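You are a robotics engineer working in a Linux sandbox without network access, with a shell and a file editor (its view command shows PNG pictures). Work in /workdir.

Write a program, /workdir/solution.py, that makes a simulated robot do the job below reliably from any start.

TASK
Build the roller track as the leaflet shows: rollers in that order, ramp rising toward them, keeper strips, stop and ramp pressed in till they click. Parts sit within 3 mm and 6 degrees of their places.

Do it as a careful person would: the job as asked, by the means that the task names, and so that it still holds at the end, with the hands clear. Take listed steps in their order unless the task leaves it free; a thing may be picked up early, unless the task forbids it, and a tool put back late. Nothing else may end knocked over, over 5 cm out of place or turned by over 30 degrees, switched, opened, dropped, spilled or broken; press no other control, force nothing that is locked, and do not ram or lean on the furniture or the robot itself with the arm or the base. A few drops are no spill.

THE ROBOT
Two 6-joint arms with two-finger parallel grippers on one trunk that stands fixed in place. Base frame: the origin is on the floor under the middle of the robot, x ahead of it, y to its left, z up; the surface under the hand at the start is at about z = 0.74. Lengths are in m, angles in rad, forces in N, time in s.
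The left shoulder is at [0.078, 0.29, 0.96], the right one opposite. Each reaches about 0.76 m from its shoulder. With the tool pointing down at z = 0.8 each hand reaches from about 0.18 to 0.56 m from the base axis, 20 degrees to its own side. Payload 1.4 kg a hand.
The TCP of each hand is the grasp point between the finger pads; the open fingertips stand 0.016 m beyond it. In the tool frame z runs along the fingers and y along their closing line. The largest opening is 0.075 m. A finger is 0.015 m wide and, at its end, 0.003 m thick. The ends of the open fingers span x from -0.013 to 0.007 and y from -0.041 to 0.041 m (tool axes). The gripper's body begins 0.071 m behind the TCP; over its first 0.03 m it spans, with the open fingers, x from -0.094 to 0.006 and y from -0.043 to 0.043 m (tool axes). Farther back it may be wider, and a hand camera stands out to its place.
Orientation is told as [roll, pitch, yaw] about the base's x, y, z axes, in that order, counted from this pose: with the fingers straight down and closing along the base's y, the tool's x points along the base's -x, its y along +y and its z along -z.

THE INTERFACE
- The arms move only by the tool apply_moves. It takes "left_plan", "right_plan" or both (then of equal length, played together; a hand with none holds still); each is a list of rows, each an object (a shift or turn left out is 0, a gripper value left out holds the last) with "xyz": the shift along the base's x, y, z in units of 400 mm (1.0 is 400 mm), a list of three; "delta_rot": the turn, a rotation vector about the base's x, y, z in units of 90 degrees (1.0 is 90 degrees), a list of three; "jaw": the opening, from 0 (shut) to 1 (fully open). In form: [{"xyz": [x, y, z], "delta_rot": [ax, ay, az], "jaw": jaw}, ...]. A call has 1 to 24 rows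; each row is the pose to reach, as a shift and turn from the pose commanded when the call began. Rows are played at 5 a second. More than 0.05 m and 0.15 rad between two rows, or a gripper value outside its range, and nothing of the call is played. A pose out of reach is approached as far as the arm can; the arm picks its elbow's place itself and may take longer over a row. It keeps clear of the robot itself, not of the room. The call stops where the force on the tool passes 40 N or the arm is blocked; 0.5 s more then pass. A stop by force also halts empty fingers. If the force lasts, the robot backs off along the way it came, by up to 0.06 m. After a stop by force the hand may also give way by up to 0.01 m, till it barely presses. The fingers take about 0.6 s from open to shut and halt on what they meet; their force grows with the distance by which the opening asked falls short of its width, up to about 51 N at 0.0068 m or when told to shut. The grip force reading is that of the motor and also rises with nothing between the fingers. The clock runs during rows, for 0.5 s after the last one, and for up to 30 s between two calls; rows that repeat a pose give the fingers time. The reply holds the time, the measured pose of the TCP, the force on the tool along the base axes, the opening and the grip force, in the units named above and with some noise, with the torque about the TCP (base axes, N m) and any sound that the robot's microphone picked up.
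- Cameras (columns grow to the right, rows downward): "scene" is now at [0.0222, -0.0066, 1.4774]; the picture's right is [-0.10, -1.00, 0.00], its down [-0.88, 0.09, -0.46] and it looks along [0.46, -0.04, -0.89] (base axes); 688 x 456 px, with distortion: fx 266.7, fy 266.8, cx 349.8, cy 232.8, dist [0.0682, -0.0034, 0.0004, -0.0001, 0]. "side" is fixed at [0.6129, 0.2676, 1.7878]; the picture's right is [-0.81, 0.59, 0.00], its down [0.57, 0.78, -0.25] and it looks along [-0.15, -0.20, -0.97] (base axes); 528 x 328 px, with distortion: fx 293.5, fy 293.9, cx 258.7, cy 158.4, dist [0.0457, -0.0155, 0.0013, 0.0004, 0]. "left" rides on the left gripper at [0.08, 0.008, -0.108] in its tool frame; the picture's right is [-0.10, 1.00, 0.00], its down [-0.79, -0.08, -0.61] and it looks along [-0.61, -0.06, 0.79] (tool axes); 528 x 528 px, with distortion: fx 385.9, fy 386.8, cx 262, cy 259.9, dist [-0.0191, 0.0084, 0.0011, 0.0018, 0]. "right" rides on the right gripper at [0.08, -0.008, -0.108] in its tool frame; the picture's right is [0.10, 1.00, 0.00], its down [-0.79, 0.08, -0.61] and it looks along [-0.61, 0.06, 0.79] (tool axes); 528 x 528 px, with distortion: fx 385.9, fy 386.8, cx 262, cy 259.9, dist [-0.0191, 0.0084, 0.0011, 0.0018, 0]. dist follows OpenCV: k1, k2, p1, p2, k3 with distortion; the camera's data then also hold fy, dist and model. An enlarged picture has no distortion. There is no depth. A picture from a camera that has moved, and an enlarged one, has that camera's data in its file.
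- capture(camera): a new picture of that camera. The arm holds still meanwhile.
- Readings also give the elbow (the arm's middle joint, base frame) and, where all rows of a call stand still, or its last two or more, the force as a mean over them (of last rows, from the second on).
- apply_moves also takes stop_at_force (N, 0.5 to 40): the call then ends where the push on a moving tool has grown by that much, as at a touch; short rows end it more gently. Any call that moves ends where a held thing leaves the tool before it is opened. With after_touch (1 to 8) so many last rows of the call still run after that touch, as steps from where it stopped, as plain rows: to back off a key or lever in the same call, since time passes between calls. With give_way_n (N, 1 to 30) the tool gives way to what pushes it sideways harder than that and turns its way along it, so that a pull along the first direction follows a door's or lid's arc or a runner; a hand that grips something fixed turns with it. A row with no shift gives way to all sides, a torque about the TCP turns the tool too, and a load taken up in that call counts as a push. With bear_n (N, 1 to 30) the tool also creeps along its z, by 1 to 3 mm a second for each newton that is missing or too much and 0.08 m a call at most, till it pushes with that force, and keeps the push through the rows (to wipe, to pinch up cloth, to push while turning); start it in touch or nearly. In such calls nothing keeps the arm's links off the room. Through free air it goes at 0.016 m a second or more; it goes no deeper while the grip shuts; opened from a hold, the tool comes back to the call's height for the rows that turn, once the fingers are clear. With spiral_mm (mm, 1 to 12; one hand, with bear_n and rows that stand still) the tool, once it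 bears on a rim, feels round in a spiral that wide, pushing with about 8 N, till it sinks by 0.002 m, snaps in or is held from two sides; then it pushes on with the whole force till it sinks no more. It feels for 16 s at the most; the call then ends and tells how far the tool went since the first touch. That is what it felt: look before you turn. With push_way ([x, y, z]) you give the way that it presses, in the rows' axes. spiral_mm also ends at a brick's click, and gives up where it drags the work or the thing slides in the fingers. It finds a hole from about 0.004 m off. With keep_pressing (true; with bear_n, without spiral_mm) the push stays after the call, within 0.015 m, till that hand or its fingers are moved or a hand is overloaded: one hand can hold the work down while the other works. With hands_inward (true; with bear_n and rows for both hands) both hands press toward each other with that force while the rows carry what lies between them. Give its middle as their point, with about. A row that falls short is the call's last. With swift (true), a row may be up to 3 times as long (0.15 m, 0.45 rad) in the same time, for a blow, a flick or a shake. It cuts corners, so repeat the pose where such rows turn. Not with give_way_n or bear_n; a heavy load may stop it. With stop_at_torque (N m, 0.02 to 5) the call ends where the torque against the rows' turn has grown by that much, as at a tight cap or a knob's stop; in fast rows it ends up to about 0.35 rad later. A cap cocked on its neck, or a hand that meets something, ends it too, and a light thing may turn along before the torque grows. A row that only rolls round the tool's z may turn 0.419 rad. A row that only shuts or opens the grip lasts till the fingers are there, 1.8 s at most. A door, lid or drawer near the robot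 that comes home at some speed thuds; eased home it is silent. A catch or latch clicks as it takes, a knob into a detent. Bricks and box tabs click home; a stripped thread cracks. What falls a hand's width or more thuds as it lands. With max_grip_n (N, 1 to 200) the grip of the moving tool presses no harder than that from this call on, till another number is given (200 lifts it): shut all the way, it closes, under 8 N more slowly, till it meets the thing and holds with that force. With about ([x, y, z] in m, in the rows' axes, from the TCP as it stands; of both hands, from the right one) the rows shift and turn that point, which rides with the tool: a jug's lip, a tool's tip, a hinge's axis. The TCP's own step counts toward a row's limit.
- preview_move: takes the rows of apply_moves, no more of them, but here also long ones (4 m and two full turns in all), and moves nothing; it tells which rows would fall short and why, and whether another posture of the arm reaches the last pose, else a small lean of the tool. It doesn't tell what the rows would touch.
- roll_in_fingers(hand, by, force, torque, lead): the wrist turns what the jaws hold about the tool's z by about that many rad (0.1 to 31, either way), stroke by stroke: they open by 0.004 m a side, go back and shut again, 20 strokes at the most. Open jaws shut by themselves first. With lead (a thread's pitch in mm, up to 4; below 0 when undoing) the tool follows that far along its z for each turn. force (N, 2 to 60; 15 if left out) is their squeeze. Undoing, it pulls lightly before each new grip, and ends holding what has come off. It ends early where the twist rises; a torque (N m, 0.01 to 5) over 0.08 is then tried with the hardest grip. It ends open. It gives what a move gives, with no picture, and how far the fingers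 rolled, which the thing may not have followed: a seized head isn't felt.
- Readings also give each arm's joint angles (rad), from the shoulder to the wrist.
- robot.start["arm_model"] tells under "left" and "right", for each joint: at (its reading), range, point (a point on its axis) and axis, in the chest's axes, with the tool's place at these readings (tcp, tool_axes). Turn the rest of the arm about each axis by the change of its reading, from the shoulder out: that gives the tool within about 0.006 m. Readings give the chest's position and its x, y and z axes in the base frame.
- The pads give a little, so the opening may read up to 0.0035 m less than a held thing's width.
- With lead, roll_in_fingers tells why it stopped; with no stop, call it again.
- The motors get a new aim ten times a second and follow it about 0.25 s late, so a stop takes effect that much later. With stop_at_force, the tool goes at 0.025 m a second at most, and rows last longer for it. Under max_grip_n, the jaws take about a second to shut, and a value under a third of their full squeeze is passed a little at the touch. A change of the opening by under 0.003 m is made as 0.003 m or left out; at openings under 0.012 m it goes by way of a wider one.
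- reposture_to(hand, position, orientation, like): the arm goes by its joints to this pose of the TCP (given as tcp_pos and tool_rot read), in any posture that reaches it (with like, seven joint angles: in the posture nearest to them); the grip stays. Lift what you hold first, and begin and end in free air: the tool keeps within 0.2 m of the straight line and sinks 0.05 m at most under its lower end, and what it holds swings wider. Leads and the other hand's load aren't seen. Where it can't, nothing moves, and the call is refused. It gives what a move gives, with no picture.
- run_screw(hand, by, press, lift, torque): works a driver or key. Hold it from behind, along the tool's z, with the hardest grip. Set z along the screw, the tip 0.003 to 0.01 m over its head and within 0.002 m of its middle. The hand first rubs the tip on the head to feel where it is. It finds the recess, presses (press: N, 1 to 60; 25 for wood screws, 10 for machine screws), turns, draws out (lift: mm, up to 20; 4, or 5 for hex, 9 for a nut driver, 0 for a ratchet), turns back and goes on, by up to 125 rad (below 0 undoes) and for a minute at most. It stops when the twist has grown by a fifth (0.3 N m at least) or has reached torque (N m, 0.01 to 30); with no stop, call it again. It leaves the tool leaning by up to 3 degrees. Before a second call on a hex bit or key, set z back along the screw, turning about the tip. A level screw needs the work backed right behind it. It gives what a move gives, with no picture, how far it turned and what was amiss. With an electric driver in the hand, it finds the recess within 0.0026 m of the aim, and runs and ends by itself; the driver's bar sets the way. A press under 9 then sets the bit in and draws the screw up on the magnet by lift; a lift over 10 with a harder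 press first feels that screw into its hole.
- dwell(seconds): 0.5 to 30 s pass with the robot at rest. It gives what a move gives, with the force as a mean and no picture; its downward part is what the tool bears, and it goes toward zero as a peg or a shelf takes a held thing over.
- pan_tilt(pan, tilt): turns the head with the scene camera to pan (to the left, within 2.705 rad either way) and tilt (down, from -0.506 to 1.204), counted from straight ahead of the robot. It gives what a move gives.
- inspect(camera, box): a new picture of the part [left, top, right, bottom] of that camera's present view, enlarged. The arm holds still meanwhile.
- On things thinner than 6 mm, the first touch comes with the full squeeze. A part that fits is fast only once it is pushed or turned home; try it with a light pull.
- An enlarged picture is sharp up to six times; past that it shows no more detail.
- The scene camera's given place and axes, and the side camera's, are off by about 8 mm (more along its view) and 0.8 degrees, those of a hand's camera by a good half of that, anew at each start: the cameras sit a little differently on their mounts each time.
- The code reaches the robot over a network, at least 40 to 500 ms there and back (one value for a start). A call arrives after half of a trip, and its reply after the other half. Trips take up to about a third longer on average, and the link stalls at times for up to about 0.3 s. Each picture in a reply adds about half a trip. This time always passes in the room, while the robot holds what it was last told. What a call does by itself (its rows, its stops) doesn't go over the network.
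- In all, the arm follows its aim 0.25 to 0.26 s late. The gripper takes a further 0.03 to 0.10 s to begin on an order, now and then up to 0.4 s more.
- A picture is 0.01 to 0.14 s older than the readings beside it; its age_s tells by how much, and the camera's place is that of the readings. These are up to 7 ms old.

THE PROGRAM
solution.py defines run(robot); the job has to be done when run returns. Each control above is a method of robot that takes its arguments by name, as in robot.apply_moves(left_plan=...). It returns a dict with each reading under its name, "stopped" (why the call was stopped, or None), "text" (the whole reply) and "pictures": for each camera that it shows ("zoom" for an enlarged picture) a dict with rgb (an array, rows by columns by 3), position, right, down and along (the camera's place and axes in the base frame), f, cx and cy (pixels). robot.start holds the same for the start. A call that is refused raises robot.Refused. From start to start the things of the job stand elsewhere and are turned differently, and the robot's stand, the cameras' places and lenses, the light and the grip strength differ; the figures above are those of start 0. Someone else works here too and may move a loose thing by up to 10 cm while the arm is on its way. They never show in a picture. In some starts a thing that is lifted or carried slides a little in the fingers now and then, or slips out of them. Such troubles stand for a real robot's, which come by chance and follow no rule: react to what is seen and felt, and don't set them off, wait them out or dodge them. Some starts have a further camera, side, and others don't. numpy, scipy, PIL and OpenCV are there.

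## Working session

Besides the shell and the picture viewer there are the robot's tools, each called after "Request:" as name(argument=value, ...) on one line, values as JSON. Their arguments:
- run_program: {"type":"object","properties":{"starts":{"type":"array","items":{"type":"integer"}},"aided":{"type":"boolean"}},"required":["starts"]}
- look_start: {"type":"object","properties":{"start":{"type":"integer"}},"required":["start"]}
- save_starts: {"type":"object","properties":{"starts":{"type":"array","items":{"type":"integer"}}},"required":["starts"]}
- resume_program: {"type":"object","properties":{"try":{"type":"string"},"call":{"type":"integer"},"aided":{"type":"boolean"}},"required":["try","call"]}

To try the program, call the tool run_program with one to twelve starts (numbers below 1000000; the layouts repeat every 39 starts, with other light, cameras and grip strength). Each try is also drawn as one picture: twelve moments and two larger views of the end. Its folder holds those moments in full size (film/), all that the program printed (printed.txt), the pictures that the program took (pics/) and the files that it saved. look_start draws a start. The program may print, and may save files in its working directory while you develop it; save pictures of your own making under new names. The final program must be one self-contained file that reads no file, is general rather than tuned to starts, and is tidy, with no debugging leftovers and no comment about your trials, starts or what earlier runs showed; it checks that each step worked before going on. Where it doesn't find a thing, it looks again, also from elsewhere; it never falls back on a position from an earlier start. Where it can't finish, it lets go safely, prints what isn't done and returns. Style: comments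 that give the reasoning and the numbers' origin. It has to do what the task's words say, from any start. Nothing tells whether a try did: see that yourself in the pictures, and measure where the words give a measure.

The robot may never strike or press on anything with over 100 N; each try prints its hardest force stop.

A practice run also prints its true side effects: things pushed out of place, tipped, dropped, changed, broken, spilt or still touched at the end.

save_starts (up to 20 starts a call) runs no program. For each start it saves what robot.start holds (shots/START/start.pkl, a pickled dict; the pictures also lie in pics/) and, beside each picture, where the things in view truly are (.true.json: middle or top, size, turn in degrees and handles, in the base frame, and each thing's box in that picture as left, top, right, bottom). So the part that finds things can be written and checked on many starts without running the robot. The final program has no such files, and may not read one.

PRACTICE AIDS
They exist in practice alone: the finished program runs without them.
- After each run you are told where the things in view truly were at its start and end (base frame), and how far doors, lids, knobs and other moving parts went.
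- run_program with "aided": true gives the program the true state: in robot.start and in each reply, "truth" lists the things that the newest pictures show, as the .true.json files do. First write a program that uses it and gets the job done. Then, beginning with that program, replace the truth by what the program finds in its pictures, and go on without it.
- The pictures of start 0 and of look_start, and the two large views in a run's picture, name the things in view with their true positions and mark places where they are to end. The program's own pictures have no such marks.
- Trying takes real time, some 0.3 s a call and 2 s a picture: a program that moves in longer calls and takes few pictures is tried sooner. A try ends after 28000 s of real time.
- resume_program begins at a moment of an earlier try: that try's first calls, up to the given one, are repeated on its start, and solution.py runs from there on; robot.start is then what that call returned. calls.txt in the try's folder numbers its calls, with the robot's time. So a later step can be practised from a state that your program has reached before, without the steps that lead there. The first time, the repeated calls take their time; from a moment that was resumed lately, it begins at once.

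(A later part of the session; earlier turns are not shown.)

```bash
sed -n 890,1320p /tmp/clean.py
```

```text
def top_view(pictures):
    """Joins pictures from one place into one that looks straight down, 1 mm to a pixel."""
    eye = pictures[0].at[:3, 3]
    axes = np.array([[0.0, -1, 0], [-1, 0, 0], [0, 0, -1]])
    f, cx, cy = (eye[2] - TABLE) / MM, (VIEW_Y[1] - eye[1]) / MM, (VIEW_X[1] - eye[0]) / MM
    size = (round(np.ptp(VIEW_Y) / MM), round(np.ptp(VIEW_X) / MM))
    total, weights = 0, 1e-9
    for pic in pictures:
        K = np.array([[pic.f[0], 0, pic.c[0]], [0, pic.f[1], pic.c[1]], [0, 0, 1]])
        H = K @ pic.at[:3, :3].T @ axes @ np.linalg.inv([[f, 0, cx], [0, f, cy], [0, 0, 1]])
        x, y = [np.minimum(np.arange(n), np.arange(n)[::-1]).clip(0, 25) / 25 for n in pic.size]
        rgb, weight = pic.rgb, np.outer(y, x).astype(np.float32)
        if pic.dist is not None:  # the whole view only fills in where no enlarged one lies
            rgb, weight = cv2.undistort(rgb, K, pic.dist), weight * 1e-3
        rgb, weight = [cv2.warpPerspective(a, H, size, flags=cv2.WARP_INVERSE_MAP | how)
                       for a, how in ((rgb, cv2.INTER_CUBIC), (weight, cv2.INTER_LINEAR))]
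        total, weights = total + rgb * weight[..., None], weights + weight[..., None]
    return Picture({"rgb": (total / weights + 0.5).astype(np.uint8), "f": f, "cx": cx, "cy": cy, "position": eye,
                    "right": axes[0], "down": axes[1], "along": axes[2]})


def disc(width):
    return cv2.getStructuringElement(cv2.MORPH_ELLIPSE, (width, width))


def bench_area(view):
    """Mask of the open mat, and the outline of what stands at its far side (the two cards)."""
    mat = cv2.morphologyEx(view.paint("mat").astype(np.uint8), cv2.MORPH_OPEN, disc(9))
    outer = max(cv2.findContours(mat, cv2.RETR_EXTERNAL, cv2.CHAIN_APPROX_SIMPLE)[0], key=cv2.contourArea)
    area = cv2.fillConvexPoly(np.zeros_like(mat), cv2.convexHull(outer), 1)
    paper = cv2.morphologyEx(view.paint("white").astype(np.uint8), cv2.MORPH_OPEN, disc(7))
    cards = []
    for c in cv2.findContours(paper, cv2.RETR_EXTERNAL, cv2.CHAIN_APPROX_SIMPLE)[0]:
        _, top, width, _ = cv2.boundingRect(c)
        if top < 10 and width > 100:  # they reach out of the view at the top
            cards.append(cv2.convexHull(c)[:, 0])
            cv2.fillConvexPoly(area, cards[-1], 0)
    return cv2.erode(area, disc(7)), cards


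def best_boxes(weight, length, width, count, step):
    """Middles (pixels) and headings of the boxes of that size (mm) with the highest mean weight."""
    small = cv2.resize(weight.astype(np.float32), None, fx=1 / COARSE, fy=1 / COARSE, interpolation=cv2.INTER_AREA)
    r = int(np.hypot(length, width) / 2 / COARSE) + 1
    down, right = np.mgrid[-r:r + 1, -r:r + 1] * COARSE
    yaws = np.arange(0, np.pi, step)
    scores = []
    for a in yaws:
        along, across = down * np.cos(a) + right * np.sin(a), right * np.cos(a) - down * np.sin(a)
        kernel = np.prod([np.clip((n / 2 - np.abs(d)) / COARSE + 0.5, 0, 1)
                          for n, d in ((length, along), (width, across))], axis=0)
        scores.append(cv2.filter2D(small, -1, (kernel / kernel.sum()).astype(np.float32), borderType=cv2.BORDER_CONSTANT))
    best, which = np.max(scores, axis=0), np.argmax(scores, axis=0)
    found = []
    for _ in range(count):
        row, col = np.unravel_index(best.argmax(), best.shape)
        if best[row, col] > 0.15:
            found.append(((np.array([col, row]) + 0.5) * COARSE - 0.5, yaws[which[row, col]], best[row, col]))
        cv2.circle(best, (int(col), int(row)), int(0.8 * min(length, 60) / COARSE), 0, -1)
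    return found


def cover(view, things, grow):
    mask = np.zeros(view.rgb.shape[:2], np.uint8)
    for t in things:
        silhouette(view, t.shape, t.T, mask)
    return cv2.dilate(mask, disc(2 * grow + 1)) > 0


def at_first(kind):
    """A fixture's shape before the work begins."""
    return FULL_RACK if kind is ROLLER_RACK else kind.shape


def find_fixture(view, kind, weight):
    """A big flat thing (channel, rack or holder) where the weight is highest, with its fit."""
    length, width, height = np.ptp(kind.shape.hull, axis=0)
    fits = []
    for u, yaw, _ in best_boxes(weight, length / MM, width / MM, 2, 2.5 * DEG if kind is TRACK else 5 * DEG):
        p = view.ground(u, TABLE + height / 3)[0]
        for a in (yaw, yaw + np.pi)[:2 if kind is TRACK else 1]:
            T = pose(rot_z(a), [p[0], p[1], TABLE])
            spread = np.diag([0.008, 0.006, 0, 0, 0, 0.03])
            # The camera's place is off by some 10 mm along its view, and by 0.8 degrees.
            spread[:3, 2] = T[:3, :3].T @ unit(p - view.at[:3, 3]) * 0.012
            spread[3, 3] = spread[4, 4] = 0.8 * DEG
            fit = fit_shape(view, at_first(kind), inv(view.at) @ T, spread)
            merit = fit.share
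            if kind is TRACK:  # the yellow label lies at the stop's end
                label = np.round(view.project(apply(fit.T, box(-195, -85, 2, 13, 3, 3) * MM))).astype(np.int32)
                patch = cv2.fillConvexPoly(np.zeros(weight.shape, np.uint8), cv2.convexHull(label), 1) > 0
                merit += 0.3 * view.paint("yellow")[patch].sum() / max(patch.sum(), 1)
            fits.append((merit, fit))
    fit = max(fits, key=lambda f: f[0], default=(0, None))[1]
    return fit if fit and fit.share > 0.3 else None


def level_camera(view, fits):
    """The camera's height and lean that put all these fitted things flat on the mat."""
    at = view.at
    for _ in range(2):
        H, g = np.diag(np.array([0.012, 0.8 * DEG, 0.8 * DEG]) ** -2), np.zeros(3)
        about = shift(*at[:3, 3])
        for fit in fits:
            T = at @ fit.T
            flat = pose(rot_z(heading(T[:3, 0])), [T[0, 3], T[1, 3], TABLE])
            # Floor of the error: a model that is 0.3 % too big looks 2 mm too near.
            doubt = np.linalg.inv(fit.info + np.eye(6))[2:5, 2:5] + np.diag([0.001, 0.1 * DEG, 0.1 * DEG]) ** 2
            J = adjoint(inv(flat) @ about)[2:5, 2:5]
            H += J.T @ np.linalg.solve(doubt, J)
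            g -= J.T @ np.linalg.solve(doubt, log_pose(inv(flat) @ T)[2:5])
        at = about @ motion(np.r_[0, 0, np.linalg.solve(H, g), 0]) @ inv(about) @ at
    return at


def find_fixtures(view, area):
    """Channel, racks and holders; sets the view's camera right on the way."""
    def share(*names):
        return np.any([view.paint(n) for n in names], axis=0) & (area > 0)

    mat, orange = view.paint("mat"), share("orange")
    weights = {TRACK: share("white") + 0.6 * share("yellow") + 0.3 * share("black") - 0.5 * mat,
               ROLLER_RACK: share("black", "red", "blue") + 0.8 * share("white") + 0.3 * orange - 1.0 * mat,
               STRIP_HOLDER: share("black") + 0.5 * orange - 1.0 * mat}
    found = []
    for kind in (TRACK, ROLLER_RACK, ROLLER_RACK, STRIP_HOLDER, STRIP_HOLDER):
        taken = cover(view, [Thing(k, view.at @ f.T) for k, f in found], 5)
        fit = find_fixture(view, kind, np.where(taken, -1, weights[kind]))
        if fit:
            found.append((kind, fit))
    view.at = level_camera(view, [fit for _, fit in found])
    things = []
    for kind, fit in found:
        T = view.at @ fit.T
        p = view.ground(view.project(fit.T[:3, 3]), TABLE)[0]
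        T = inv(view.at) @ pose(rot_z(heading(T[:3, 0])), p)
        fit = fit_shape(view, at_first(kind), T, np.diag([0.0015, 0.0015, 0, 0, 0, 0.005]))
        things.append(Thing(kind, view.at @ fit.T, fit.share))
    return things


def find_channel_again(view, area, shape, was, fixed):
    """The pose of the channel, whose shape includes its parts: where it was, else anywhere. Or None."""
    weight = ((area > 0) & ~cover(view, fixed, 2)) * (1.0 - 1.5 * view.paint("mat"))
    guesses = [was]
    for u, yaw, _ in best_boxes(weight, 480, 68, 3, 2.5 * DEG):
        # Both ends look alike once the label is covered; a push doesn't turn it half round.
        yaw += np.pi * (np.cos(yaw - heading(was[:3, 0])) < 0)
        guesses.append(pose(rot_z(yaw), view.ground(u, TABLE + 0.012)[0] - 0.012 * UP))
    fits = [fit_shape(view, shape, inv(view.at) @ T, np.diag([0.008, 0.006, 0, 0, 0, 0.03])) for T in guesses]
    fit = max(fits, key=lambda f: f.share)
    return view.at @ fit.T if fit.share > 0.35 else None


def judge(pic, kind, fit, hiders, mask=None):
    """How well a fit explains the picture, from 0 to 1: by its edges, by its colour, and by
    how little of the mask (the colour that is still unexplained) lies right round it."""
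    colour = painted(pic, kind, fit.T, hiders)[0]
    if kind.round:  # of two outlines that fit, the longer one explains more
        return fit.share ** 1.5 * colour ** 0.5 * sleek(pic, kind, fit.T, hiders) * min(fit.seen / 160, 1.2) ** 0.3
    score = fit.share * colour ** 2 - 0.002 * fit.strain
    if mask is not None:
        u = pic.project(apply(fit.T, kind.shape.hull))
        ring = np.zeros(mask.shape, np.uint8)
        for width, value in ((9, 1), (4, 0)):
            cv2.polylines(ring, [cv2.convexHull(np.round(u).astype(np.int32))], True, value, width)
        inside = silhouette(pic, kind.shape, pic.at @ fit.T, np.zeros_like(ring))
        score *= 1 - mask[ring > inside].mean() if (ring > inside).any() else 0
    return score


def stances(view, kind, u, yaw, mask, keep):
    """The ways to lie, round the pixel u, whose silhouettes best match the mask."""
    r = int(np.ptp(kind.shape.hull, axis=0).max() / MM * 0.75) + 12
    origin = np.round(u).astype(int) - r
    patch = cv2.getRectSubPix(mask.astype(np.float32), (2 * r + 1, 2 * r + 1), tuple((origin + r).astype(float)))
    patch = cv2.resize(patch, None, fx=0.5, fy=0.5, interpolation=cv2.INTER_AREA)
    yaws = yaw + np.array([0, np.pi]) if kind is KEEPER else np.arange(0, 360, 10) * DEG
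    ranked = []
    for rest in kind.rests:
        high = apply(rest, kind.middle)[2]
        for a in yaws:
            T = pose(rot_z(a), view.ground(u, TABLE + high)[0] - high * UP) @ rest
            outline_px = (view.pixels(apply(T, kind.shape.hull)) - origin) / 2 - 5
            shape = np.zeros(np.array(patch.shape) - 10, np.uint8)
            cv2.fillConvexPoly(shape, cv2.convexHull(np.round(outline_px * 8).astype(np.int32)), 1, shift=3)
            rim = cv2.dilate(shape, disc(5)) - shape
            match = cv2.matchTemplate(patch, (shape - 0.5 * rim).astype(np.float32), cv2.TM_CCORR)
            _, top, _, (col, row) = cv2.minMaxLoc(match)
            # Pixels of the colour that are explained count for, those claimed without it against.
            ranked.append((2 * top - shape.sum(), moved(T, np.array([5 - row, 5 - col, 0]) * 2 * MM)))
    ranked.sort(key=lambda s: -s[0])
    best = []
    for _, T in ranked:
        if len(best) < keep and all(apart(T, other)[1] > 25 * DEG for other in best):
            best.append(T)
    return best


def find_cradled(view, kind, known):
    """The best match for a roller in the free seats of racks and channel, or None."""
    found = []
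    hiders = hiders_in(view, known, -1 * MM)
    for seat in cradles(known):
        T = inv(view.at) @ seat
        free = all(norm(t.middle - seat[:3, 3]) > 0.02 for t in known if t.kind.round)
        if free and painted(view, kind, T, hiders)[0] > 0.6:
            fit = fit_shape(view, kind.shape, T, play(kind, seat, [0.0015, 0.0015, 0], 0.01), hiders)
            found.append(Thing(kind, seat, judge(view, kind, fit, hiders)))
    return max((t for t in found if t.score > 0.35), key=lambda t: t.score, default=None)


def find_fallen(view, kind, mask, known):
    """The best match for a roller that lies anyhow, or None. In the channel only its edges betray a white one."""
    places = [(view.ground(u, TABLE + 0.025)[0], (5, 5, 0), rot_z(0)) for u, _, _ in best_boxes(mask, 38, 38, 2, 30 * DEG)]
    for channel in [t for t in known if t.kind is TRACK and "white" in kind.paints]:
        places += [(apply(channel.T, [x, 0, 0.028]), (13, 4, 0), channel.T[:3, :3]) for x in np.arange(-0.2, 0.21, 0.04)]
    best = Thing(kind, None, 0.3)
    for middle, leeway, axes in places:
        near = [t for t in known if t.shape.gap(apply(inv(t.T), middle[None]))[0] < 0.06]
        if best.score > 0.75 or any(t.kind.round and norm(t.middle - middle) < 0.015 for t in near):
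            continue
        hiders = hiders_in(view, near, -1 * MM)
        fits = [fit_shape(view, kind.shape, inv(view.at) @ T, play(kind, T, np.multiply(leeway, MM), 8 * DEG, axes), hiders, 2)
                for T in [pose(axes @ R, middle) for R in TUMBLES]]
        for fit in sorted(fits, key=lambda fit: -judge(view, kind, fit, hiders))[:4]:
            T = grounded(kind, upright(view.at @ fit.T), view.at[:3, 3], near)[0]
            fit = fit_shape(view, kind.shape, inv(view.at) @ T, play(kind, T, [0.001, 0.001, 0], 2 * DEG), hiders, 2)
            score = judge(view, kind, fit, hiders) - 2 * (T[2, 3] - TABLE - 0.025)  # most fall all the way
            if score > best.score and all(norm(t.middle - T[:3, 3]) > 0.03 for t in near if t.kind.round):
                best = Thing(kind, T, score)
    return None if best.T is None else best


def find_part(view, kind, mask, known):
    """The best match for a part among the pixels of the mask, or None."""
    length, width = {KEEPER: (200, 30), CARTON_STOP: (55, 45)}.get(kind, (38, 38))
    eye, best = view.at[:3, 3], Thing(kind, None, 0.2)
    for k, (u, yaw, weight) in enumerate(best_boxes(mask, length, width, 3, 3 * DEG if kind is KEEPER else 30 * DEG)):
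        if k and (best.score > 0.5 or weight < 0.4):
            break
        near = [t for t in known if t.shape.gap(apply(inv(t.T), view.ground(u, TABLE + 0.02)))[0] < length * MM]
        hiders, ways = hiders_in(view, near, -1 * MM), stances(view, kind, u, yaw, mask, 8)
        # Next to other things it may lie on them, tipped; and a fallen strip may be propped up at one end.
        tips = [(0.1, 0)] + [(1.0, 0)] * bool(near)
        if kind is KEEPER and overlap(apply(ways[0], kind.skin[::2]), [t for t in near if t.kind is not STRIP_HOLDER]) > 0:
            tips += [(1.3, pitch) for pitch in (-17, -12, -7, 7, 12, 17)]
        for way, (loose, pitch) in product(ways, tips):
            axes, middle = rot_z(heading(way[:3, 0])), apply(way, kind.middle)
            T = pose(rot(axes[:, 1] * pitch * DEG), middle) @ shift(*-middle) @ way
            T = grounded(kind, T, eye, near)[0] if pitch else T
            turns = np.array([6, 1.5, 0] if kind is KEEPER else [7, 7, 0]) * loose + [0, 0, 3]
            spread = play(kind, T, [0.004, 0.004, 0], turns * DEG, axes)
            fit = fit_shape(view, kind.shape, inv(view.at) @ T, spread, hiders, keep=2)
            lain, flaw = grounded(kind, view.at @ fit.T, eye, near)
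            fit = fit_shape(view, kind.shape, inv(view.at) @ lain, spread * [0.4, 0.4, 0, 0.2, 0.2, 0.2], hiders, 2)
            # In doubt, the plain way to lie is the likelier one.
            score = judge(view, kind, fit, hiders, mask) - 0.03 * loose - 0.1 * (lain[2, 2] < -0.5) - 5 * flaw
            if score > best.score:
                best = Thing(kind, view.at @ fit.T, score)
    return None if best.T is None else best


def find_as_before(view, part, known, mask=None):
    """How well a part matches the picture where it is thought to be."""
    hiders = hiders_in(view, [t for t in known if t is not part], -1 * MM)
    spread = play(part.kind, part.T, [0.0015, 0.0015, 0], 0.7 * DEG)
    return judge(view, part.kind, fit_shape(view, part.shape, inv(view.at) @ part.T, spread, hiders), hiders, mask)


def unexplained(view, area, kind, things, anywhere):
    """Mask of the kind's colour, without what the known things account for. The channel has a yellow
    label, and shadows and grooves are dark; so stop and ramp are looked for on other things only at need."""
    alike = [t for t in things if kind.paints[0] in t.kind.paints]
    if not anywhere and kind in (CARTON_STOP, ENTRY_RAMP):
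        alike = [t for t in things if kind is ENTRY_RAMP or t.kind is TRACK]
    mask = view.paint(kind.paints[0]) & ~cover(view, alike, 1)
    mask = (mask & ((area if kind is not KEEPER else cv2.dilate(area, np.ones((21, 1)), iterations=3)) > 0)).astype(np.uint8)
    if anywhere:
        mask = cv2.morphologyEx(mask, cv2.MORPH_OPEN, disc(7 if kind is CARTON_STOP else 13))
    if kind is CARTON_STOP:  # its pad belongs to it; the folding rule is yellow too, but far longer
        mask = cv2.morphologyEx(mask, cv2.MORPH_CLOSE, disc(23))
        for blob in cv2.findContours(mask, cv2.RETR_EXTERNAL, cv2.CHAIN_APPROX_SIMPLE)[0]:
            if max(cv2.minAreaRect(blob)[1]) > 125 and not anywhere:
                cv2.drawContours(mask, [blob], 0, 0, cv2.FILLED)
    return mask > 0


def find_parts(view, area, kinds, known, before=()):
    """Looks for one part of each of the kinds listed, outside of the known things. A part of `before`
    that still lies as it did keeps its pose, which may stem from a closer look."""
    found = []
    for kind in kinds:
        things = known + found
        mask = unexplained(view, area, kind, things, False)
        part = find_cradled(view, kind, things) if kind.round else find_part(view, kind, mask, things)
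        if kind.round and (part is None or part.score < 0.62):
            other = find_fallen(view, kind, mask, things)
            part = other if other and other.score > (part.score + 0.05 if part else 0) else part
        # Stop and ramp can have fallen on the channel only once their turn has come.
        due = any(t.kind is KEEPER and t.seat is not None for t in known)
        if due and kind in (CARTON_STOP, ENTRY_RAMP) and (part is None or part.score < 0.4):
            upon = cover(view, [t for t in things if t.kind is TRACK], 50).astype(np.uint8)
            other = find_part(view, kind, unexplained(view, area & upon, kind, things, True), things)
            part = other if other and other.score > (part.score if part else 0.25) else part
        for old in before:
            if old.kind is kind and old not in found and (part is None or norm(old.middle - part.middle) < 0.04):
                old.score = find_as_before(view, old, things, mask)
                if old.score > (part.score - 0.06 if part else 0.35):
                    part = old
            if old.kind is kind and part and norm(old.middle - part.middle) < 0.1:
                part.trail = old.trail or part.trail
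        if part:
            found.append(part)
    return found


# ---------------------------------------------------------------- room to move

GRID = (round(np.ptp(VIEW_X) / MM), round(np.ptp(VIEW_Y) / MM))  # rows and columns, 1 mm each
MARGINS = np.array([0, 1, 2, 3, 5, 8]) * MM
TALL = 0.3  # the cards' and the folding rule's height


def cell(P):
    """Row and column of the height maps for points of the base frame."""
    return tuple(np.clip(((limits[1] - P[..., k]) / MM + 0.5).astype(np.int32), 0, GRID[k] - 1)
                 for k, limits in enumerate((VIEW_X, VIEW_Y)))


def raise_to(heights, shape, T):
    """Raises a height map to the top of a shape."""
    for V, E in zip(shape.corners, shape.planes):
        V, N = apply(T, V), E[:, :3] @ T[:3, :3].T
        d = E[:, 3] - N @ T[:3, 3]
        rows, cols = cell(V)
        r0, c0 = rows.min(), cols.min()
        patch = heights[r0:rows.max() + 1, c0:cols.max() + 1]
        corners = np.c_[cols - c0, rows - r0].astype(np.int32)
        r, c = np.nonzero(cv2.fillConvexPoly(np.zeros(patch.shape, np.uint8), cv2.convexHull(corners), 1))
        xy = np.c_[VIEW_X[1] - (r + r0) * MM, VIEW_Y[1] - (c + c0) * MM]
        roof = N[:, 2] > 0.2
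        top = np.min(-(xy @ N[roof, :2].T + d[roof]) / N[roof, 2], axis=1, initial=V[:, 2].max())
        patch[r, c] = np.maximum(patch[r, c], top)
    return heights


def on_grid(view, image):
    """An image that goes with a view from above, laid on the grid of the height maps."""
    u = np.array([[0, 0], [800, 0], [0, 800], [800, 800]], np.float32)
    cells = (np.array([VIEW_Y[1], VIEW_X[1]]) - view.ground(u, TABLE)[:, 1::-1]) / MM
    warp = cv2.getPerspectiveTransform(u, cells.astype(np.float32))
    return cv2.warpPerspective(image.astype(np.float32), warp, GRID[::-1], flags=cv2.INTER_NEAREST)


def tall_things(view, area, cards, things):
    """Height map of the cards, which lean back, and of whatever else stands on the far half of the mat."""
    paper = np.zeros_like(area)
    for card in cards:
        cv2.fillConvexPoly(paper, card, 1)
    other = cv2.morphologyEx((area & ~view.paint("mat") & ~cover(view, things, 8)).astype(np.uint8),
                             cv2.MORPH_OPEN, disc(7))
    other[round((VIEW_X[1] - 0.45) / MM):] = 0
    heights = np.maximum(other * TALL, np.minimum(4 * MM * cv2.distanceTransform(paper, cv2.DIST_L2, 3), TALL))
    heights = on_grid(view, heights)
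    return np.where(heights > 0, heights + TABLE, 0).astype(np.float32)


def inland_of(mat):
    """The least and the greatest x and y at which a part that slips out of the fingers would stay on the mat."""
    rows, cols = [np.flatnonzero(count >= count.max() / 2) for count in (mat.sum(1), mat.sum(0))]
    return np.array([[VIEW_X[1] - rows[-1] * MM + 0.1, VIEW_Y[1] - cols[-1] * MM + 0.1],
                     [VIEW_X[1], VIEW_Y[1] - cols[0] * MM - 0.1]])


class Terrain:
    """Heights of what is on the mat, grown by each of the MARGINS. A hand that is clear of a
    height map is clear of it on the whole way straight down, too."""

    def __init__(self, tall, inland, things):
        self.inland, heights = inland, tall.copy()
        for t in things:
            raise_to(heights, t.shape, t.T)
        self.maps = np.empty(GRID + MARGINS.shape, np.float32)
        for k, margin in enumerate(MARGINS.tolist()):
            self.maps[..., k] = cv2.dilate(heights, disc(2 * round(margin / MM) + 1)) + 0.6 * margin

    def room(self, P):
        """How many of the MARGINS each point keeps."""
        return (P[..., 2:] > self.maps[cell(P)]).sum(-1)

    def shortfall(self, P):
        """How far points must rise to be clear of the mat and of things, by the widest margin."""
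        return float(np.max(np.maximum(self.maps[cell(P) + (-1,)], TABLE) - P[..., 2]))

    def overhang(self, P):
        """How much too near the mat's edge each point is."""
        return np.abs(P[..., :2] - np.clip(P[..., :2], *self.inland)).max(-1)


def split_gripper():
    """The +y finger, from its pad's plane, and the hand without its fingers."""
    shut = make_gripper(0.0)
    rest, finger = Shape(), Shape()
    for V in shut.corners:
        (finger if V[:, 1].min() >= 0 else rest if V[:, 1].max() > 0 else Shape()).solid(V / MM)
    return finger.done(), rest.done()


ONE_FINGER, PALM = split_gripper()
FINE, ROUGH, BODY_POINTS = ONE_FINGER.skin(0.002), ONE_FINGER.skin(0.006), PALM.skin(0.012)
FINGER_POINTS = np.vstack([FINE[FINE[:, 2] > 0.004], ROUGH[ROUGH[:, 2] <= 0.004]])  # dense near the tip


def finger_points(gap):
    one = FINGER_POINTS + np.multiply.outer(np.asarray(gap) / 2, [0, 1, 0])[..., None, :]
    return np.concatenate([one, one * [1, -1, 1]], -2)


def hand_points(gap):
    return np.vstack([finger_points(gap), BODY_POINTS])


# ---------------------------------------------------------------- an arm

# The hand cameras as the pictures' data place them on the tool.
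MOUNTS = {"left": pose(rot([-0.4963, -0.5476, 1.6021]), [0.08, 0.0077, -0.107]),
          "right": pose(rot([-0.5335, -0.4839, 1.4159]), [0.08, -0.0079, -0.1075])}
# What may be off between readings and truth, as standard deviations: the shoulder's place and
```

```bash
sed -n 1320,1840p /tmp/clean.py
```

```text
# What may be off between readings and truth, as standard deviations: the shoulder's place and
# turn, the joints' zeros, their give under load (rad per N m, about GIVE), the camera's mount.
GIVE = np.array([0, 0.001, 0.002, 0.01, 0.015, 0.005])
ARM_DOUBT = np.r_[np.array([12, 8, 6]) * MM, np.array([0.8, 1.2, 0.8]) * DEG, np.array([0.7, 1.3, 1.3, 3.5, 2, 2.5]) * DEG,
                  0.5 * GIVE + 0.0007, np.array([2.3, 2.3, 5.4]) * MM, [0.45 * DEG] * 3]
LAG = np.array([0.005, 0.012, 0.010, 0.007, 0.007, 0.007])  # rad by which friction holds each joint back
STIFFNESS = np.array([78, 76, 72, 13, 10, 10])  # N m for each rad between aim and reading, from the force readings
RUN_UP = 0.025  # a fine move ends by sinking this far
ROUND_TIP = np.array([[0.02, 0, TIP], [-0.02, 0, TIP], [0, 0.02, TIP], [0, -0.02, TIP]])


class Trouble(Exception):
    """A step didn't go as planned."""


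class Link:
    """The robot, and its newest readings."""

    def __init__(self, robot):
        self.robot, self.last = robot, robot.start
        self.snaps = self.pops = 0  # how many parts were heard going home, and coming out again

    def call(self, control, **arguments):
        try:
            self.last = getattr(self.robot, control)(**arguments)
        except self.robot.Refused as refusal:
            raise Trouble(refusal) from refusal
        heard = " ".join(line for line in self.last["text"].splitlines() if "heard" in line)
        self.snaps += heard.count("snap") + heard.count("click")
        self.pops += heard.count("pop")
        return self.last

    def picture(self, camera):
        return Picture(self.robot.capture(camera=camera)["pictures"][camera])

    def enlarged(self, camera, part):
        return Picture(self.robot.inspect(camera=camera, box=[int(b) for b in part])["pictures"]["zoom"])


class Arm:
    """Poses named T are true ones, in the frame of the survey; q and aim are as the robot counts them."""

    def __init__(self, link, hand):
        self.link, self.hand = link, hand
        self.aim = self.reading
        self.fault = np.zeros(len(ARM_DOUBT))
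        self.doubt = np.diag(ARM_DOUBT ** 2)
        self.lag, self.side, self.runs = LAG.copy(), np.ones(6), 0  # of the approaches at the present place
        self.retreat = None  # while the hand is at the other one: its way out, and the fingers' opening for that
        self.shunned = []  # poses at which something went wrong
        self.adrift = False  # a stop has reset the aim, to a pose that is only roughly known
        self.shoulder = shift(0.06, 0.3 * SIDE[hand], 0.96)
        self.held = self.width = None  # the part in the fingers, and its width there
        self.grip = self.meant = None  # its pose in the tool's frame: as last seen, and as it was meant

    def read(self, name):
        return np.array(self.link.last[f"{self.hand}_{name}"], float)

    @property
    def reading(self):
        roll, pitch, yaw = self.read("tool_rot")
        return pose(rot_z(yaw) @ rot_y(pitch) @ rot_x(roll) @ DOWN, self.read("tcp_pos"))

    @property
    def q(self):
        return joint_angles(self.hand, self.reading)[0]

    @property
    def gap(self):
        return float(self.read("finger_gap"))

    @property
    def base(self):
        return self.shoulder @ motion(self.fault[:6]) @ inv(self.shoulder)

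    @property
    def mount(self):
        return MOUNTS[self.hand] @ motion(self.fault[18:])

    @property
    def T(self):
        return self.tool_at(self.q)

    def bend(self, q):
        """By how much the links' angles differ from the motors'."""
        return self.fault[6:12] + (GIVE + self.fault[12:18]) * gravity_torques(self.hand, q)

    def tool_at(self, q):
        return self.base @ chain(self.hand, q + self.bend(q))[0]

    def angles_for(self, T):
        links = joint_angles(self.hand, inv(self.base) @ T)[0]
        return links - self.bend(links - self.bend(links))

    def leeway(self, T, gap=FULL_GAP):
        """How far (rad) the poses T (..., 4, 4) keep the arm from its joints' ends, from full stretch
        and from the robot's body; 0.1 m counts as 1 rad there."""
        shape, T = T.shape[:-2], T.reshape(-1, 4, 4)
        links, slack = joint_angles(self.hand, inv(self.base) @ T)
        q = links - self.bend(np.array([0, 1.0, 1.0, 0.9, 1.57, 0]))
        straight = np.minimum(q[:, 2], links[:, 2]) - np.arctan2(0.06, 0.245) - WORKING_BEND
        leeway = np.minimum(np.minimum(q - Q_LOW, Q_HIGH - q).min(1), np.where(straight > 0, straight, 4 * (slack - 0.008)))
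        # The body must be clear of the hand where it truly is, and where the robot takes it to be.
        i = np.flatnonzero((T[:, 0, 3] < 0.4) & (leeway > -0.2))
        if len(i):
            rooms = [body_room(self.hand, at, q[i], np.broadcast_to(gap, len(T))[i]) for at in (T[i], tool_poses(self.hand, q[i]))]
            leeway[i] = np.minimum(leeway[i], 10 * (np.minimum(rooms[0] + 0.004, rooms[1]) - 0.003))
        return leeway.reshape(shape)

    def camera_slopes(self, q):
        """The camera's pose, and its small motions (own frame) by each fault and by each joint."""
        T, P, A = chain(self.hand, q + self.bend(q))
        camera = T @ self.mount
        joints = adjoint(inv(camera)) @ np.vstack([np.cross(P, A).T, A.T])
        camera = self.base @ camera
        base = adjoint(inv(camera) @ self.base @ self.shoulder)
        return camera, np.hstack([base, joints, joints * gravity_torques(self.hand, q), np.eye(6)]), joints

    def look(self):
        """A picture of the hand's camera, placed by the arm's model."""
        pic = self.link.picture(self.hand)
        pic.at = self.T @ self.mount
        return pic

    def within_reach(self, T):
        """The pose near T that keeps each joint off its ends; a row out of reach would cut the call short."""
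        return chain(self.hand, np.clip(joint_angles(self.hand, T)[0], Q_LOW + 0.02, Q_HIGH - 0.02))[0]

    def play(self, aims, jaw=None, may_stop=False, **options):
        """Goes through the aims, with rows put in where two lie too far apart for one step."""
        aims, rows = [self.within_reach(T) for T in aims], []
        for a, b in zip([self.aim] + aims, aims):
            far, turn = apart(a, b)
            n = int(max(far / 0.04, turn / 0.13)) + 1
            rows += [self.within_reach(blend(a, b, (i + 1) / n)) for i in range(n)]
        while rows:
            now, rows = rows[:20], rows[20:]
            plan = [{"xyz": list((T - self.aim)[:3, 3] / 0.4),
                     "delta_rot": list(log_rot(T[:3, :3] @ self.aim[:3, :3].T) / (np.pi / 2))} for T in now]
            if jaw is not None:
                for row in plan:
                    row["jaw"] = float(np.clip(jaw / FULL_GAP, 0, 1))
            reply = self.link.call("apply_moves", **{self.hand + "_plan": plan}, **options)
            self.aim = now[-1]
            if reply["stopped"] or "out of reach" in reply["text"]:
                self.aim, self.adrift = self.reading, True
                if not may_stop:
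                    raise Trouble(reply["stopped"] or "a pose is out of reach")
                break
            if self.eased_off():
                self.aim, self.adrift = self.reading, True
                break

    def eased_off(self):
        """An overloaded arm eases off without a word. Neither its pose nor its load then fits the aim."""
        T, points, axes = chain(self.hand, self.q)
        loads = np.cross(axes, T[:3, 3] - points) @ self.read("ft_force") + axes @ self.read("torque")
        unbent = chain(self.hand, self.q - loads / STIFFNESS)[0]
        return min(apart(self.aim, T)[0], apart(self.aim, unbent)[0]) > 0.025 + 0.3 * apart(T, unbent)[0]

    def regain_aim(self):
        """Rows count from the commanded pose, which a stop leaves unknown; this control sets it outright."""
        here = self.reading
        self.link.call("reposture_to", hand=self.hand, position=list(self.read("tcp_pos")),
                       orientation=list(self.read("tool_rot")), like=list(self.read("joint angles")))
        self.aim, self.adrift = here, False

    def aim_for(self, T, lead=0.0):
        return chain(self.hand, self.angles_for(T) + lead)[0]

    def fingers(self, gap, **options):
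        self.play([self.aim] * 2, gap, **options)

    def nudge(self, d, steps=1, **options):
        """A straight move from the present aim."""
        self.play([moved(self.aim, np.multiply(d, (i + 1) / steps)) for i in range(steps)], **options)

    def way_to(self, goal, bulge):
        """Poses from here to the goal: the wrist swings round the shoulder, and its joints turn evenly."""
        ends = [inv(self.base) @ T for T in (self.T, goal)]
        wrists = [apply(T, -WRIST_TO_TCP) - self.shoulder[:3, 3] for T in ends]
        a, b = [np.r_[norm(w[:2]), heading(w), w[2], joint_angles(self.hand, T)[0]] for w, T in zip(wrists, ends)]
        n = int(max((apart(*ends)[0] + 2 * bulge) / 0.025, np.abs(b - a).max() / 0.08)) + 1
        way = []
        for t in np.linspace(0, 1, n + 1):
            out, swing, high, *q = a + (b - a) * t
            R, more = chain(self.hand, q)[0][:3, :3], bulge * np.sin(np.pi * t) ** 0.6
            wrist = self.shoulder[:3, 3] + rot_z(swing) @ [out + more, 0, high + more / 2]
            way.append(self.base @ pose(R, wrist + R @ WRIST_TO_TCP))
        return way

    def travel(self, goal, terrain, clear=0.015, jaw=None):
        """Goes to the goal, no higher than keeps the hand and its load clear of everything."""
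        gap = self.gap if jaw is None else jaw
        points = hand_points(max(self.gap, gap))[::2]
        # Reach permitting, there is room for a moving hand to sag by 12 mm, and for its load to swing by 17 degrees.
        sag = np.full(len(points), 0.012)
        if self.held:
            load = apply(self.grip, self.held.kind.skin[::3])
            points, sag = np.vstack([points, load]), np.r_[sag, 0.012 + 0.3 * np.linalg.norm(load, axis=1)]
        ways, clear = [], clear + 0.01 * self.adrift
        for share, bulge in product((1, 0.5, 0), (0, 0.04, 0.08, 0.13)):
            way = self.way_to(goal, bulge)
            lifts = [terrain.shortfall(apply(T, points) - np.outer(share * sag, UP)) + clear for T in way]
            heights = np.array(way)[:, 2, 3] + np.maximum(lifts, 0)
            heights = np.max([np.pad(heights, 2, "edge")[k:k + len(way)] for k in range(5)], axis=0)
            heights = np.minimum(np.maximum.accumulate(heights), np.maximum.accumulate(heights[::-1])[::-1])
            way = [moved(T, (z - T[2, 3]) * UP) for T, z in zip(way, heights)]
            leeway = self.leeway(np.array(way[1:]), gap)
            cost = np.maximum(0.1 - leeway, 0).sum() + bulge + 1.5 * (1 - share) + 100 * (leeway.min() < -0.15)
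            # A load comes no nearer to the mat's edge than it is at the way's ends.
            over = terrain.overhang(np.array(way) @ np.append(load.mean(0), 1)) if self.held else [0]
            over = max(over) - max(over[0], over[-1])
            ways.append((cost + 20 * over, way))
            if leeway.min() > 0.1 and over < 0.01:
                break
        cost, way = min(ways, key=lambda w: w[0])
        if cost > 100:
            raise Trouble("no way within reach")
        # The arm cuts corners, so it rests a row at the top of the lift and before sinking.
        aims = [self.aim_for(T) for T in way[:1] + way + way[-1:] + [goal]]
        self.lag, self.runs = np.clip(0.5 * (self.lag + LAG), 0, 2 * LAG), 0
        self.play(aims[:2])
        self.play(aims[2:], jaw)

    def miss(self, T, points, back=UP):
        """How far the worst of these points of the tool is off; along `back` it matters less."""
        miss = apply(T, points) - apply(self.T, points)
        return float(np.linalg.norm(miss - 0.6 * np.outer(miss @ back, back), axis=1).max())

    def approach(self, T, back=UP, run=RUN_UP, onward=None):
        """Friction and play leave each joint on the side it came from. So every joint comes from a set side:
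        the last stretch is straight, against `back`, or else it is in line with the move to the pose `onward`."""
        q, shares = self.angles_for(T), np.linspace(1, 0, int(run / 0.006) + 1)
        if onward is None:
            stretch = [self.angles_for(moved(T, share * run * back)) for share in shares]
        else:
            stretch = list(q + np.outer(0.6 * shares, q - self.angles_for(onward)))
        before = stretch[0]
        side = np.where(q - before < -0.002, -1, 1)
        self.side, self.runs = side, self.runs * (side == self.side).all()
        swing = before - self.side * np.maximum(4 * LAG - np.abs(q - before), 0)
        way = [before, swing, swing, (swing + before) / 2] + stretch + [q]
        self.play([chain(self.hand, a + self.side * self.lag)[0] for a in way])

    def learn(self, T):
        """Takes in what the last approach missed. The arm lands 0.4 mm off by chance, so the misses are averaged."""
        if self.adrift:
            self.aim, self.adrift = chain(self.hand, self.q + self.side * self.lag)[0], False
        else:
            self.runs += 1
            self.lag = self.lag + self.side * (self.angles_for(T) - self.q) / min(self.runs + 0.4, 4)

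    def settle(self, T, within=0.001, points=ROUND_TIP, back=UP, tries=5, onward=None):
        """Brings these points of the tool to where they lie with the tool at T."""
        for attempt in range(tries + self.adrift):
            self.approach(T, back, onward=onward)
            done = self.miss(T, points, back) < within * (1 + 0.15 * attempt) and not self.adrift
            self.learn(T)
            if done:
                break
        if apart(T, self.T)[0] > 0.018:
            raise Trouble("the hand doesn't get to its place")

    def trace(self, way, **options):
        """Goes on from the first of these poses, which the arm has approached, through the others.
        A joint that turns back has to take up its friction from the other side."""
        q = np.array([self.angles_for(T) for T in way])
        leads = self.side * np.where(self.side * np.diff(q, axis=0) < 0, -0.8 * LAG, self.lag)
        aims = [chain(self.hand, a)[0] for a in q[1:] + leads]
        self.play(aims + aims[-1:], **options)

    def glide(self, start, end, step=0.006, **options):
        n = int(apart(start, end)[0] / step) + 1
        self.trace([blend(start, end, i / n) for i in range(n + 1)], **options)

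    def bear(self, q, forces):
        """With the fingertips resting on something at the joint angles q, presses with these forces in turn.
        A plain lower aim would push sideways too, since the joints aren't equally soft."""
        T, points, axes = chain(self.hand, q)
        levers = np.cross(axes, apply(T, TIP * UP) - points)
        torques = np.array(forces) @ levers.T
        angles = q + torques * (1 / STIFFNESS + GIVE) + np.clip(torques / STIFFNESS, -LAG, LAG)
        self.play([chain(self.hand, a)[0] for a in [*angles, angles[-1]]], may_stop=True)


# ---------------------------------------------------------------- where the hands truly are

def compound(things):
    """Several things as one shape, in the base frame."""
    s = Shape()
    for t in things:
        E, R = t.shape.edges, t.T[:3, :3]
        s.edges += list(np.c_[apply(t.T, E[:, :3]), apply(t.T, E[:, 3:6]), E[:, 6:9] @ R.T, E[:, 9:12] @ R.T, E[:, 12:]])
        for V in t.shape.corners:
            s.solid(apply(t.T, V) / MM)
    return s.done()


def root(covariance):
    """A spread (standard motions as columns) with this covariance."""
    return np.linalg.cholesky(covariance + 1e-12 * np.eye(len(covariance)))


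def own_hand(arm):
    """The gripper as a hider in its own camera's pictures."""
    fingers = make_gripper(arm.gap)
    del fingers.planes[-1]  # the camera itself
    return fingers, inv(arm.mount), 1.5 * MM


def view_pose(arm, R, point, distance, pixel=(262, 170)):
    """The tool pose of orientation R whose camera has the point at that pixel (above the fingers)."""
    ray = unit([(pixel[0] - 262) / 386, (pixel[1] - 260) / 386, 1])
    return pose(R, point - R @ apply(arm.mount, ray * distance))


class Calibration:
    """The readings are off by up to 25 mm and 7 degrees. This fits each arm's faults, and small
    corrections to the fixtures' places, to what the hand cameras see of the fixtures."""

    def __init__(self, arms, fixtures):
        self.arms, self.fixtures = arms, fixtures
        self.first = [t.T for t in fixtures]
        self.sights = []  # arm, joint angles, fixture's index (None: the fingers), fit
        self.prior = np.r_[ARM_DOUBT, ARM_DOUBT, [0.001, 0.001, 0.2 * DEG] * len(fixtures)]
        self.x = np.zeros(len(self.prior))

    def solve(self):
        n = len(ARM_DOUBT)
        for _ in range(4):
            H, g = np.diag(self.prior ** -2), -self.x / self.prior ** 2
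            for arm, q, k, fit in self.sights:
                J, own = np.zeros((6, len(self.x))), slice(n * self.arms.index(arm), n * (self.arms.index(arm) + 1))
                back = adjoint(inv(fit.T))
                noise = np.linalg.inv(fit.info + np.eye(6) / 0.05 ** 2)
                if k is None:
                    expected = inv(arm.mount)
                    J[:, own][:, 18:] = -back
                else:
                    camera, faults, joints = arm.camera_slopes(q)
                    expected = inv(camera) @ self.fixtures[k].T
                    J[:, own] = -back @ faults
                    J[[0, 1, 5], 2 * n + 3 * k + np.arange(3)] = 1
                    joints = back @ joints * 0.001  # each joint's play
                    noise += joints @ joints.T + np.diag([0.2 * MM] * 3 + [0.001] * 3) ** 2
                miss, W = log_pose(inv(expected) @ fit.T), np.linalg.inv(noise)
                W /= 1 + miss @ W @ miss / 40 * (len(self.sights) > 12)  # a wrong fit counts for little
                H, g = H + J.T @ W @ J, g + J.T @ W @ miss
            self.x += np.linalg.solve(H, g)
            for i, arm in enumerate(self.arms):
                arm.fault = self.x[n * i:n * i + n].copy()
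                arm.doubt = np.linalg.inv(H)[n * i:n * i + n, n * i:n * i + n]
            for t, T, (x, y, yaw) in zip(self.fixtures, self.first, self.x[2 * n:].reshape(-1, 3)):
                t.T = T @ pose(rot_z(yaw), (x, y, 0))

    def see_fingers(self, arm):
        spread = adjoint(arm.mount) @ root(arm.doubt[18:, 18:] + np.diag([0.0005] * 3 + [0.002] * 3) ** 2)
        fit = fit_shape(arm.look(), own_hand(arm)[0], inv(arm.mount), spread)
        if fit.share > 0.5:
            self.sights.append((arm, None, None, fit))
            self.solve()

    def see_fixtures(self, arm, parts):
        """Finds the whole bench in a picture, then each fixture on its own. Gives the number found."""
        pic, q, hand, count = arm.look(), arm.q, own_hand(arm), len(self.sights)
        camera, faults, joints = arm.camera_slopes(q)
        doubt = faults @ arm.doubt @ faults.T + joints @ joints.T * 0.002 ** 2
        shape = compound(self.fixtures + [t for t in parts if t.kind.round])
        bench = fit_shape(pic, shape, inv(camera), adjoint(camera) @ root(doubt), [hand], 6)
        pic.at = inv(bench.T)
        for k, t in enumerate(self.fixtures if bench.share > 0.42 else ()):
            hiders = [hand] + hiders_in(pic, [u for u in self.fixtures + parts if u is not t], 1.5 * MM)
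            fit = fit_shape(pic, t.shape, bench.T @ t.T, np.diag([0.0015] * 3 + [0.5 * DEG] * 3), hiders)
            if fit.share > 0.55 and fit.seen > 500:
                self.sights.append((arm, q, k, fit))
        self.solve()
        return len(self.sights) - count


# ---------------------------------------------------------------- ways to hold a part

X, Y = np.eye(3)[:2]
LOOSE = 20.0  # the added cost of a hold in which a part tends to twist; it only serves to shift that part


def tool_on(point, closing, approach, tilt=0, depth=0):
    """A tool pose whose fingers lie over a point and end `depth` beyond it (mm), tilted about the closing line."""
    approach = rot(closing * tilt * DEG) @ approach
    return pose(np.c_[np.cross(closing, approach), closing, approach], (point + depth * approach) * MM - TIP * approach)


def grasp(held, width, cost, at=None, span=None):
    """held: the tool's pose in the part's frame, with the part flat to the pads and `width` mm wide.
    A grasp from askew begins `at` another pose, where the part spans more. cost: how poor a hold it is."""
    return held, width * MM, cost, held if at is None else at, (span or width) * MM


def fits_hand(kind, held, width):
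    """Whether the part keeps off the palm, and touches the fingers only where they are to take it."""
    P = apply(inv(held), kind.skin[::4])
    beside = np.c_[P[:, 0], np.abs(P[:, 1]) - width / 2, P[:, 2]]
    return PALM.gap(P[::2]).min() > 0.006 and ONE_FINGER.gap(beside[beside[:, 1] > MM]).min(initial=1.0) > 0


class Grasps:
    """A table of grasps, each also with the hand turned half round, and on each of the part's twins."""

    def __init__(self, kind, rows):
        table = [(twin @ held @ flip, width, cost, twin @ at @ flip, span)
                 for held, width, cost, at, span in rows for flip in EITHER_WAY
                 if fits_hand(kind, held @ flip, width) for twin in kind.twins]
        keys = np.round([np.r_[row[3][:3].ravel(), row[1]] for row in table], 5) + 0.0
        table = [table[i] for i in np.unique(keys, axis=0, return_index=True)[1]]
        self.held, self.width, self.cost, self.at, self.span = [np.array(column) for column in zip(*table)]
        self.square = np.abs(self.at - self.held).max((1, 2)) < 0.03
        if kind is CARTON_STOP:  # the camera can't tell how it has swung if it sees it from straight above or below
            self.cost += 3 * (np.abs(unit((self.held @ MOUNTS["left"])[:, :3, 3] - kind.middle)[:, 2]) > 0.93)


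def roller_grasps():
    """By its end faces, above the hubs. That centres it in the one direction in which it fits tightly."""
    for above, cost in ((9.5, 0), (11.5, 0.6)):
        yield grasp(tool_on(above * UP, Y, -UP), 40, cost)


def fallen_roller_grasps():
    """Across the drum. One that stands on end is taken aslant, so that the hand can lay it flat."""
    for tilt in range(-60, 61, 20):
        for along in (0, 10, -10):
            yield grasp(tool_on(along * Y, X, -UP, tilt, 3), 36.2, abs(along) / 10)


def standing_strip_grasps():
    """Across the head, at the places that come to lie between two rollers."""
    for x in (0, 52, -52):
        for tilt in range(-30, 31, 10):
            for depth, lean in ((8.5, 0), (6, 0), (6, 10), (6, 20)):
                point, R = np.array([x, 0, 38 - depth]), rot_x(lean * DEG)
                cost = (tilt / 30) ** 2 + abs(x) / 100 + (8.5 - depth) / 3 + lean / 4
                yield grasp(tool_on(point, Y, -UP, tilt), 13.2, cost, tool_on(point, R @ Y, R @ -UP, tilt), 13.2 + lean / 8)


def lying_strip_grasps():
    """From the head's top to the web's edge, or to the step under the head.

    Many strips lie beyond the reach of an upright hand. Fingertips that end at different heights
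    lean the hand; and a tilted hand that comes from askew turns the strip toward the robot.
    """
    ways = [(0, web, head, (web + 2) / 2 * (web > -2) + (head + 1) / 4 * (head > -1))
            for web, head in ((-3, -3), (-1.5, -1.5), (-1.2, -5), (0.3, -5), (-1.2, 1.5), (0.3, 0.3))]
    ways += [(30, 3, 3 - 8 * np.tan(lean * DEG), 4 + lean / 10 + LOOSE * (lean > 25)) for lean in (15, 25, 33, 40)]
    for x in range(-80, 81, 20):
        for tilt in (0, -15, 15, -30, 30, 45, -45):
            for z, low, top, cost in ways:
                # A tilted fingertip ends in a corner, 6 mm from its middle.
                tip = np.array([x, (low + top) / 2 + 6 * np.sin(abs(tilt) * DEG), (38 + z) / 2])
                closing = unit([0, top - low, 38 - z])
                axes = np.array([closing, np.cross(closing, -X)])
                for askew in (0, 15, 28)[:3 if abs(tilt) >= 30 and top > 0 and z == 0 else 1]:
                    R = rot_y(-askew * np.sign(tilt) * DEG)
                    more = (tilt / 30) ** 2 + (x / 70) ** 2 + askew / 3 + LOOSE * (askew > 0)
                    yield grasp(tool_on(tip, *axes, tilt), 38 - z, cost + more, tool_on(tip, *axes @ R.T, tilt),
                                (38 - z) / np.cos(askew * DEG) + 24 * np.tan(askew * DEG))


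def stop_grasps():
    for tilt in range(0, 181, 15):
        for z in (50, 60):
            yield grasp(tool_on(z * UP, Y, -UP, tilt, 7), 50, 0.3 + (z - 50) / 30)
        if tilt >= 90:
            yield grasp(tool_on(12 * UP, Y, -UP, tilt, 7), 43.2, 0.8)
    for tilt in range(0, 91, 15):
        yield grasp(tool_on(56 * UP, X, -UP, tilt, 7), 20.8, 0)


def ramp_grasps():
    for tilt in range(-180, 180, 15):
        for point, cost in (((0, 0, 18), 0), ((-3, 0, 29), 0.4), ((0, 0, 10), 0.4)):
            yield grasp(tool_on(np.array(point), Y, -UP, tilt, 6), 43.2, cost)
        for z, cost in ((18, 0), (26, 0.4)):
            yield grasp(tool_on(z * UP, X, -UP, tilt, 5), 29.2, cost)
    # By as much as stands out of its pocket, in case it has to come out again.
    yield grasp(tool_on(30 * UP, X, -UP, 0, 5), 29.2, 3)
    yield grasp(tool_on(np.array([-6, 0, 36]), Y, -UP, 0, 4), 43.2, 4)


GRASPS = {kind.shape: Grasps(kind, rows) for kind, rows in (
    (ROLLERS["white"], roller_grasps()), (KEEPER, [*standing_strip_grasps(), *lying_strip_grasps()]),
    (CARTON_STOP, stop_grasps()), (ENTRY_RAMP, ramp_grasps()))}
ACROSS_DRUM = Grasps(ROLLERS["white"], fallen_roller_grasps())


class Fitting:
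    """How a part goes into its seat, by heights over that seat (mm). rim: where it can first catch;
    drop: where it is let go; deep: from here on it finds its way alone; top: where it is pressed."""

    def __init__(self, rim, drop, deep, top=0.0):
        self.rim, self.drop, self.deep, self.top = np.array([rim, drop, deep, top]) * MM


def slanted(seat, back, beside, high, lean=2, slant=5, skew=0):
    """Where a strip is on its way in, in the channel's frame: that far off its seat, and turned that much from it
    (mm, degrees). It leans out a little, so that it meets the wall with its lower edge."""
    along, out = np.sign(seat[:2, 3])
    R = rot_z(along * out * skew * DEG) @ rot_y(-along * slant * DEG) @ rot_x(-out * lean * DEG)
    return pose(R, seat[:3, 3] + np.array([along * back, out * (beside + 100 * skew * DEG), high]) * MM)


# The lower end passes the wall's top 4 mm outside of it, and lies against it before it meets the lip.
WAY_IN = (10, 8.5, 51, 0), (10, -2.5, 20, 2), (10, -2.5, 11, 2)
FITS = {ROLLER: Fitting(14, 0, 2.5), STRIP: Fitting(29, 5, 9, 39), STOP: Fitting(29, 4, 12, 71), RAMP: Fitting(29, 10, 14, 40.5)}


# ---------------------------------------------------------------- planning

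NEVER = 1000.0
TIP_COSTS = np.array([NEVER, 8, 3, 1.2, 0.5, 0.1, 0])  # by the number of MARGINS kept
BODY_COSTS = np.array([NEVER, NEVER, 8, 4, 1.5, 0.4, 0])
SPARE = 0.008  # the fingers open this much wider than the part
STAND_OFF = 0.09  # from this far back a hand comes to take a part from the other
```

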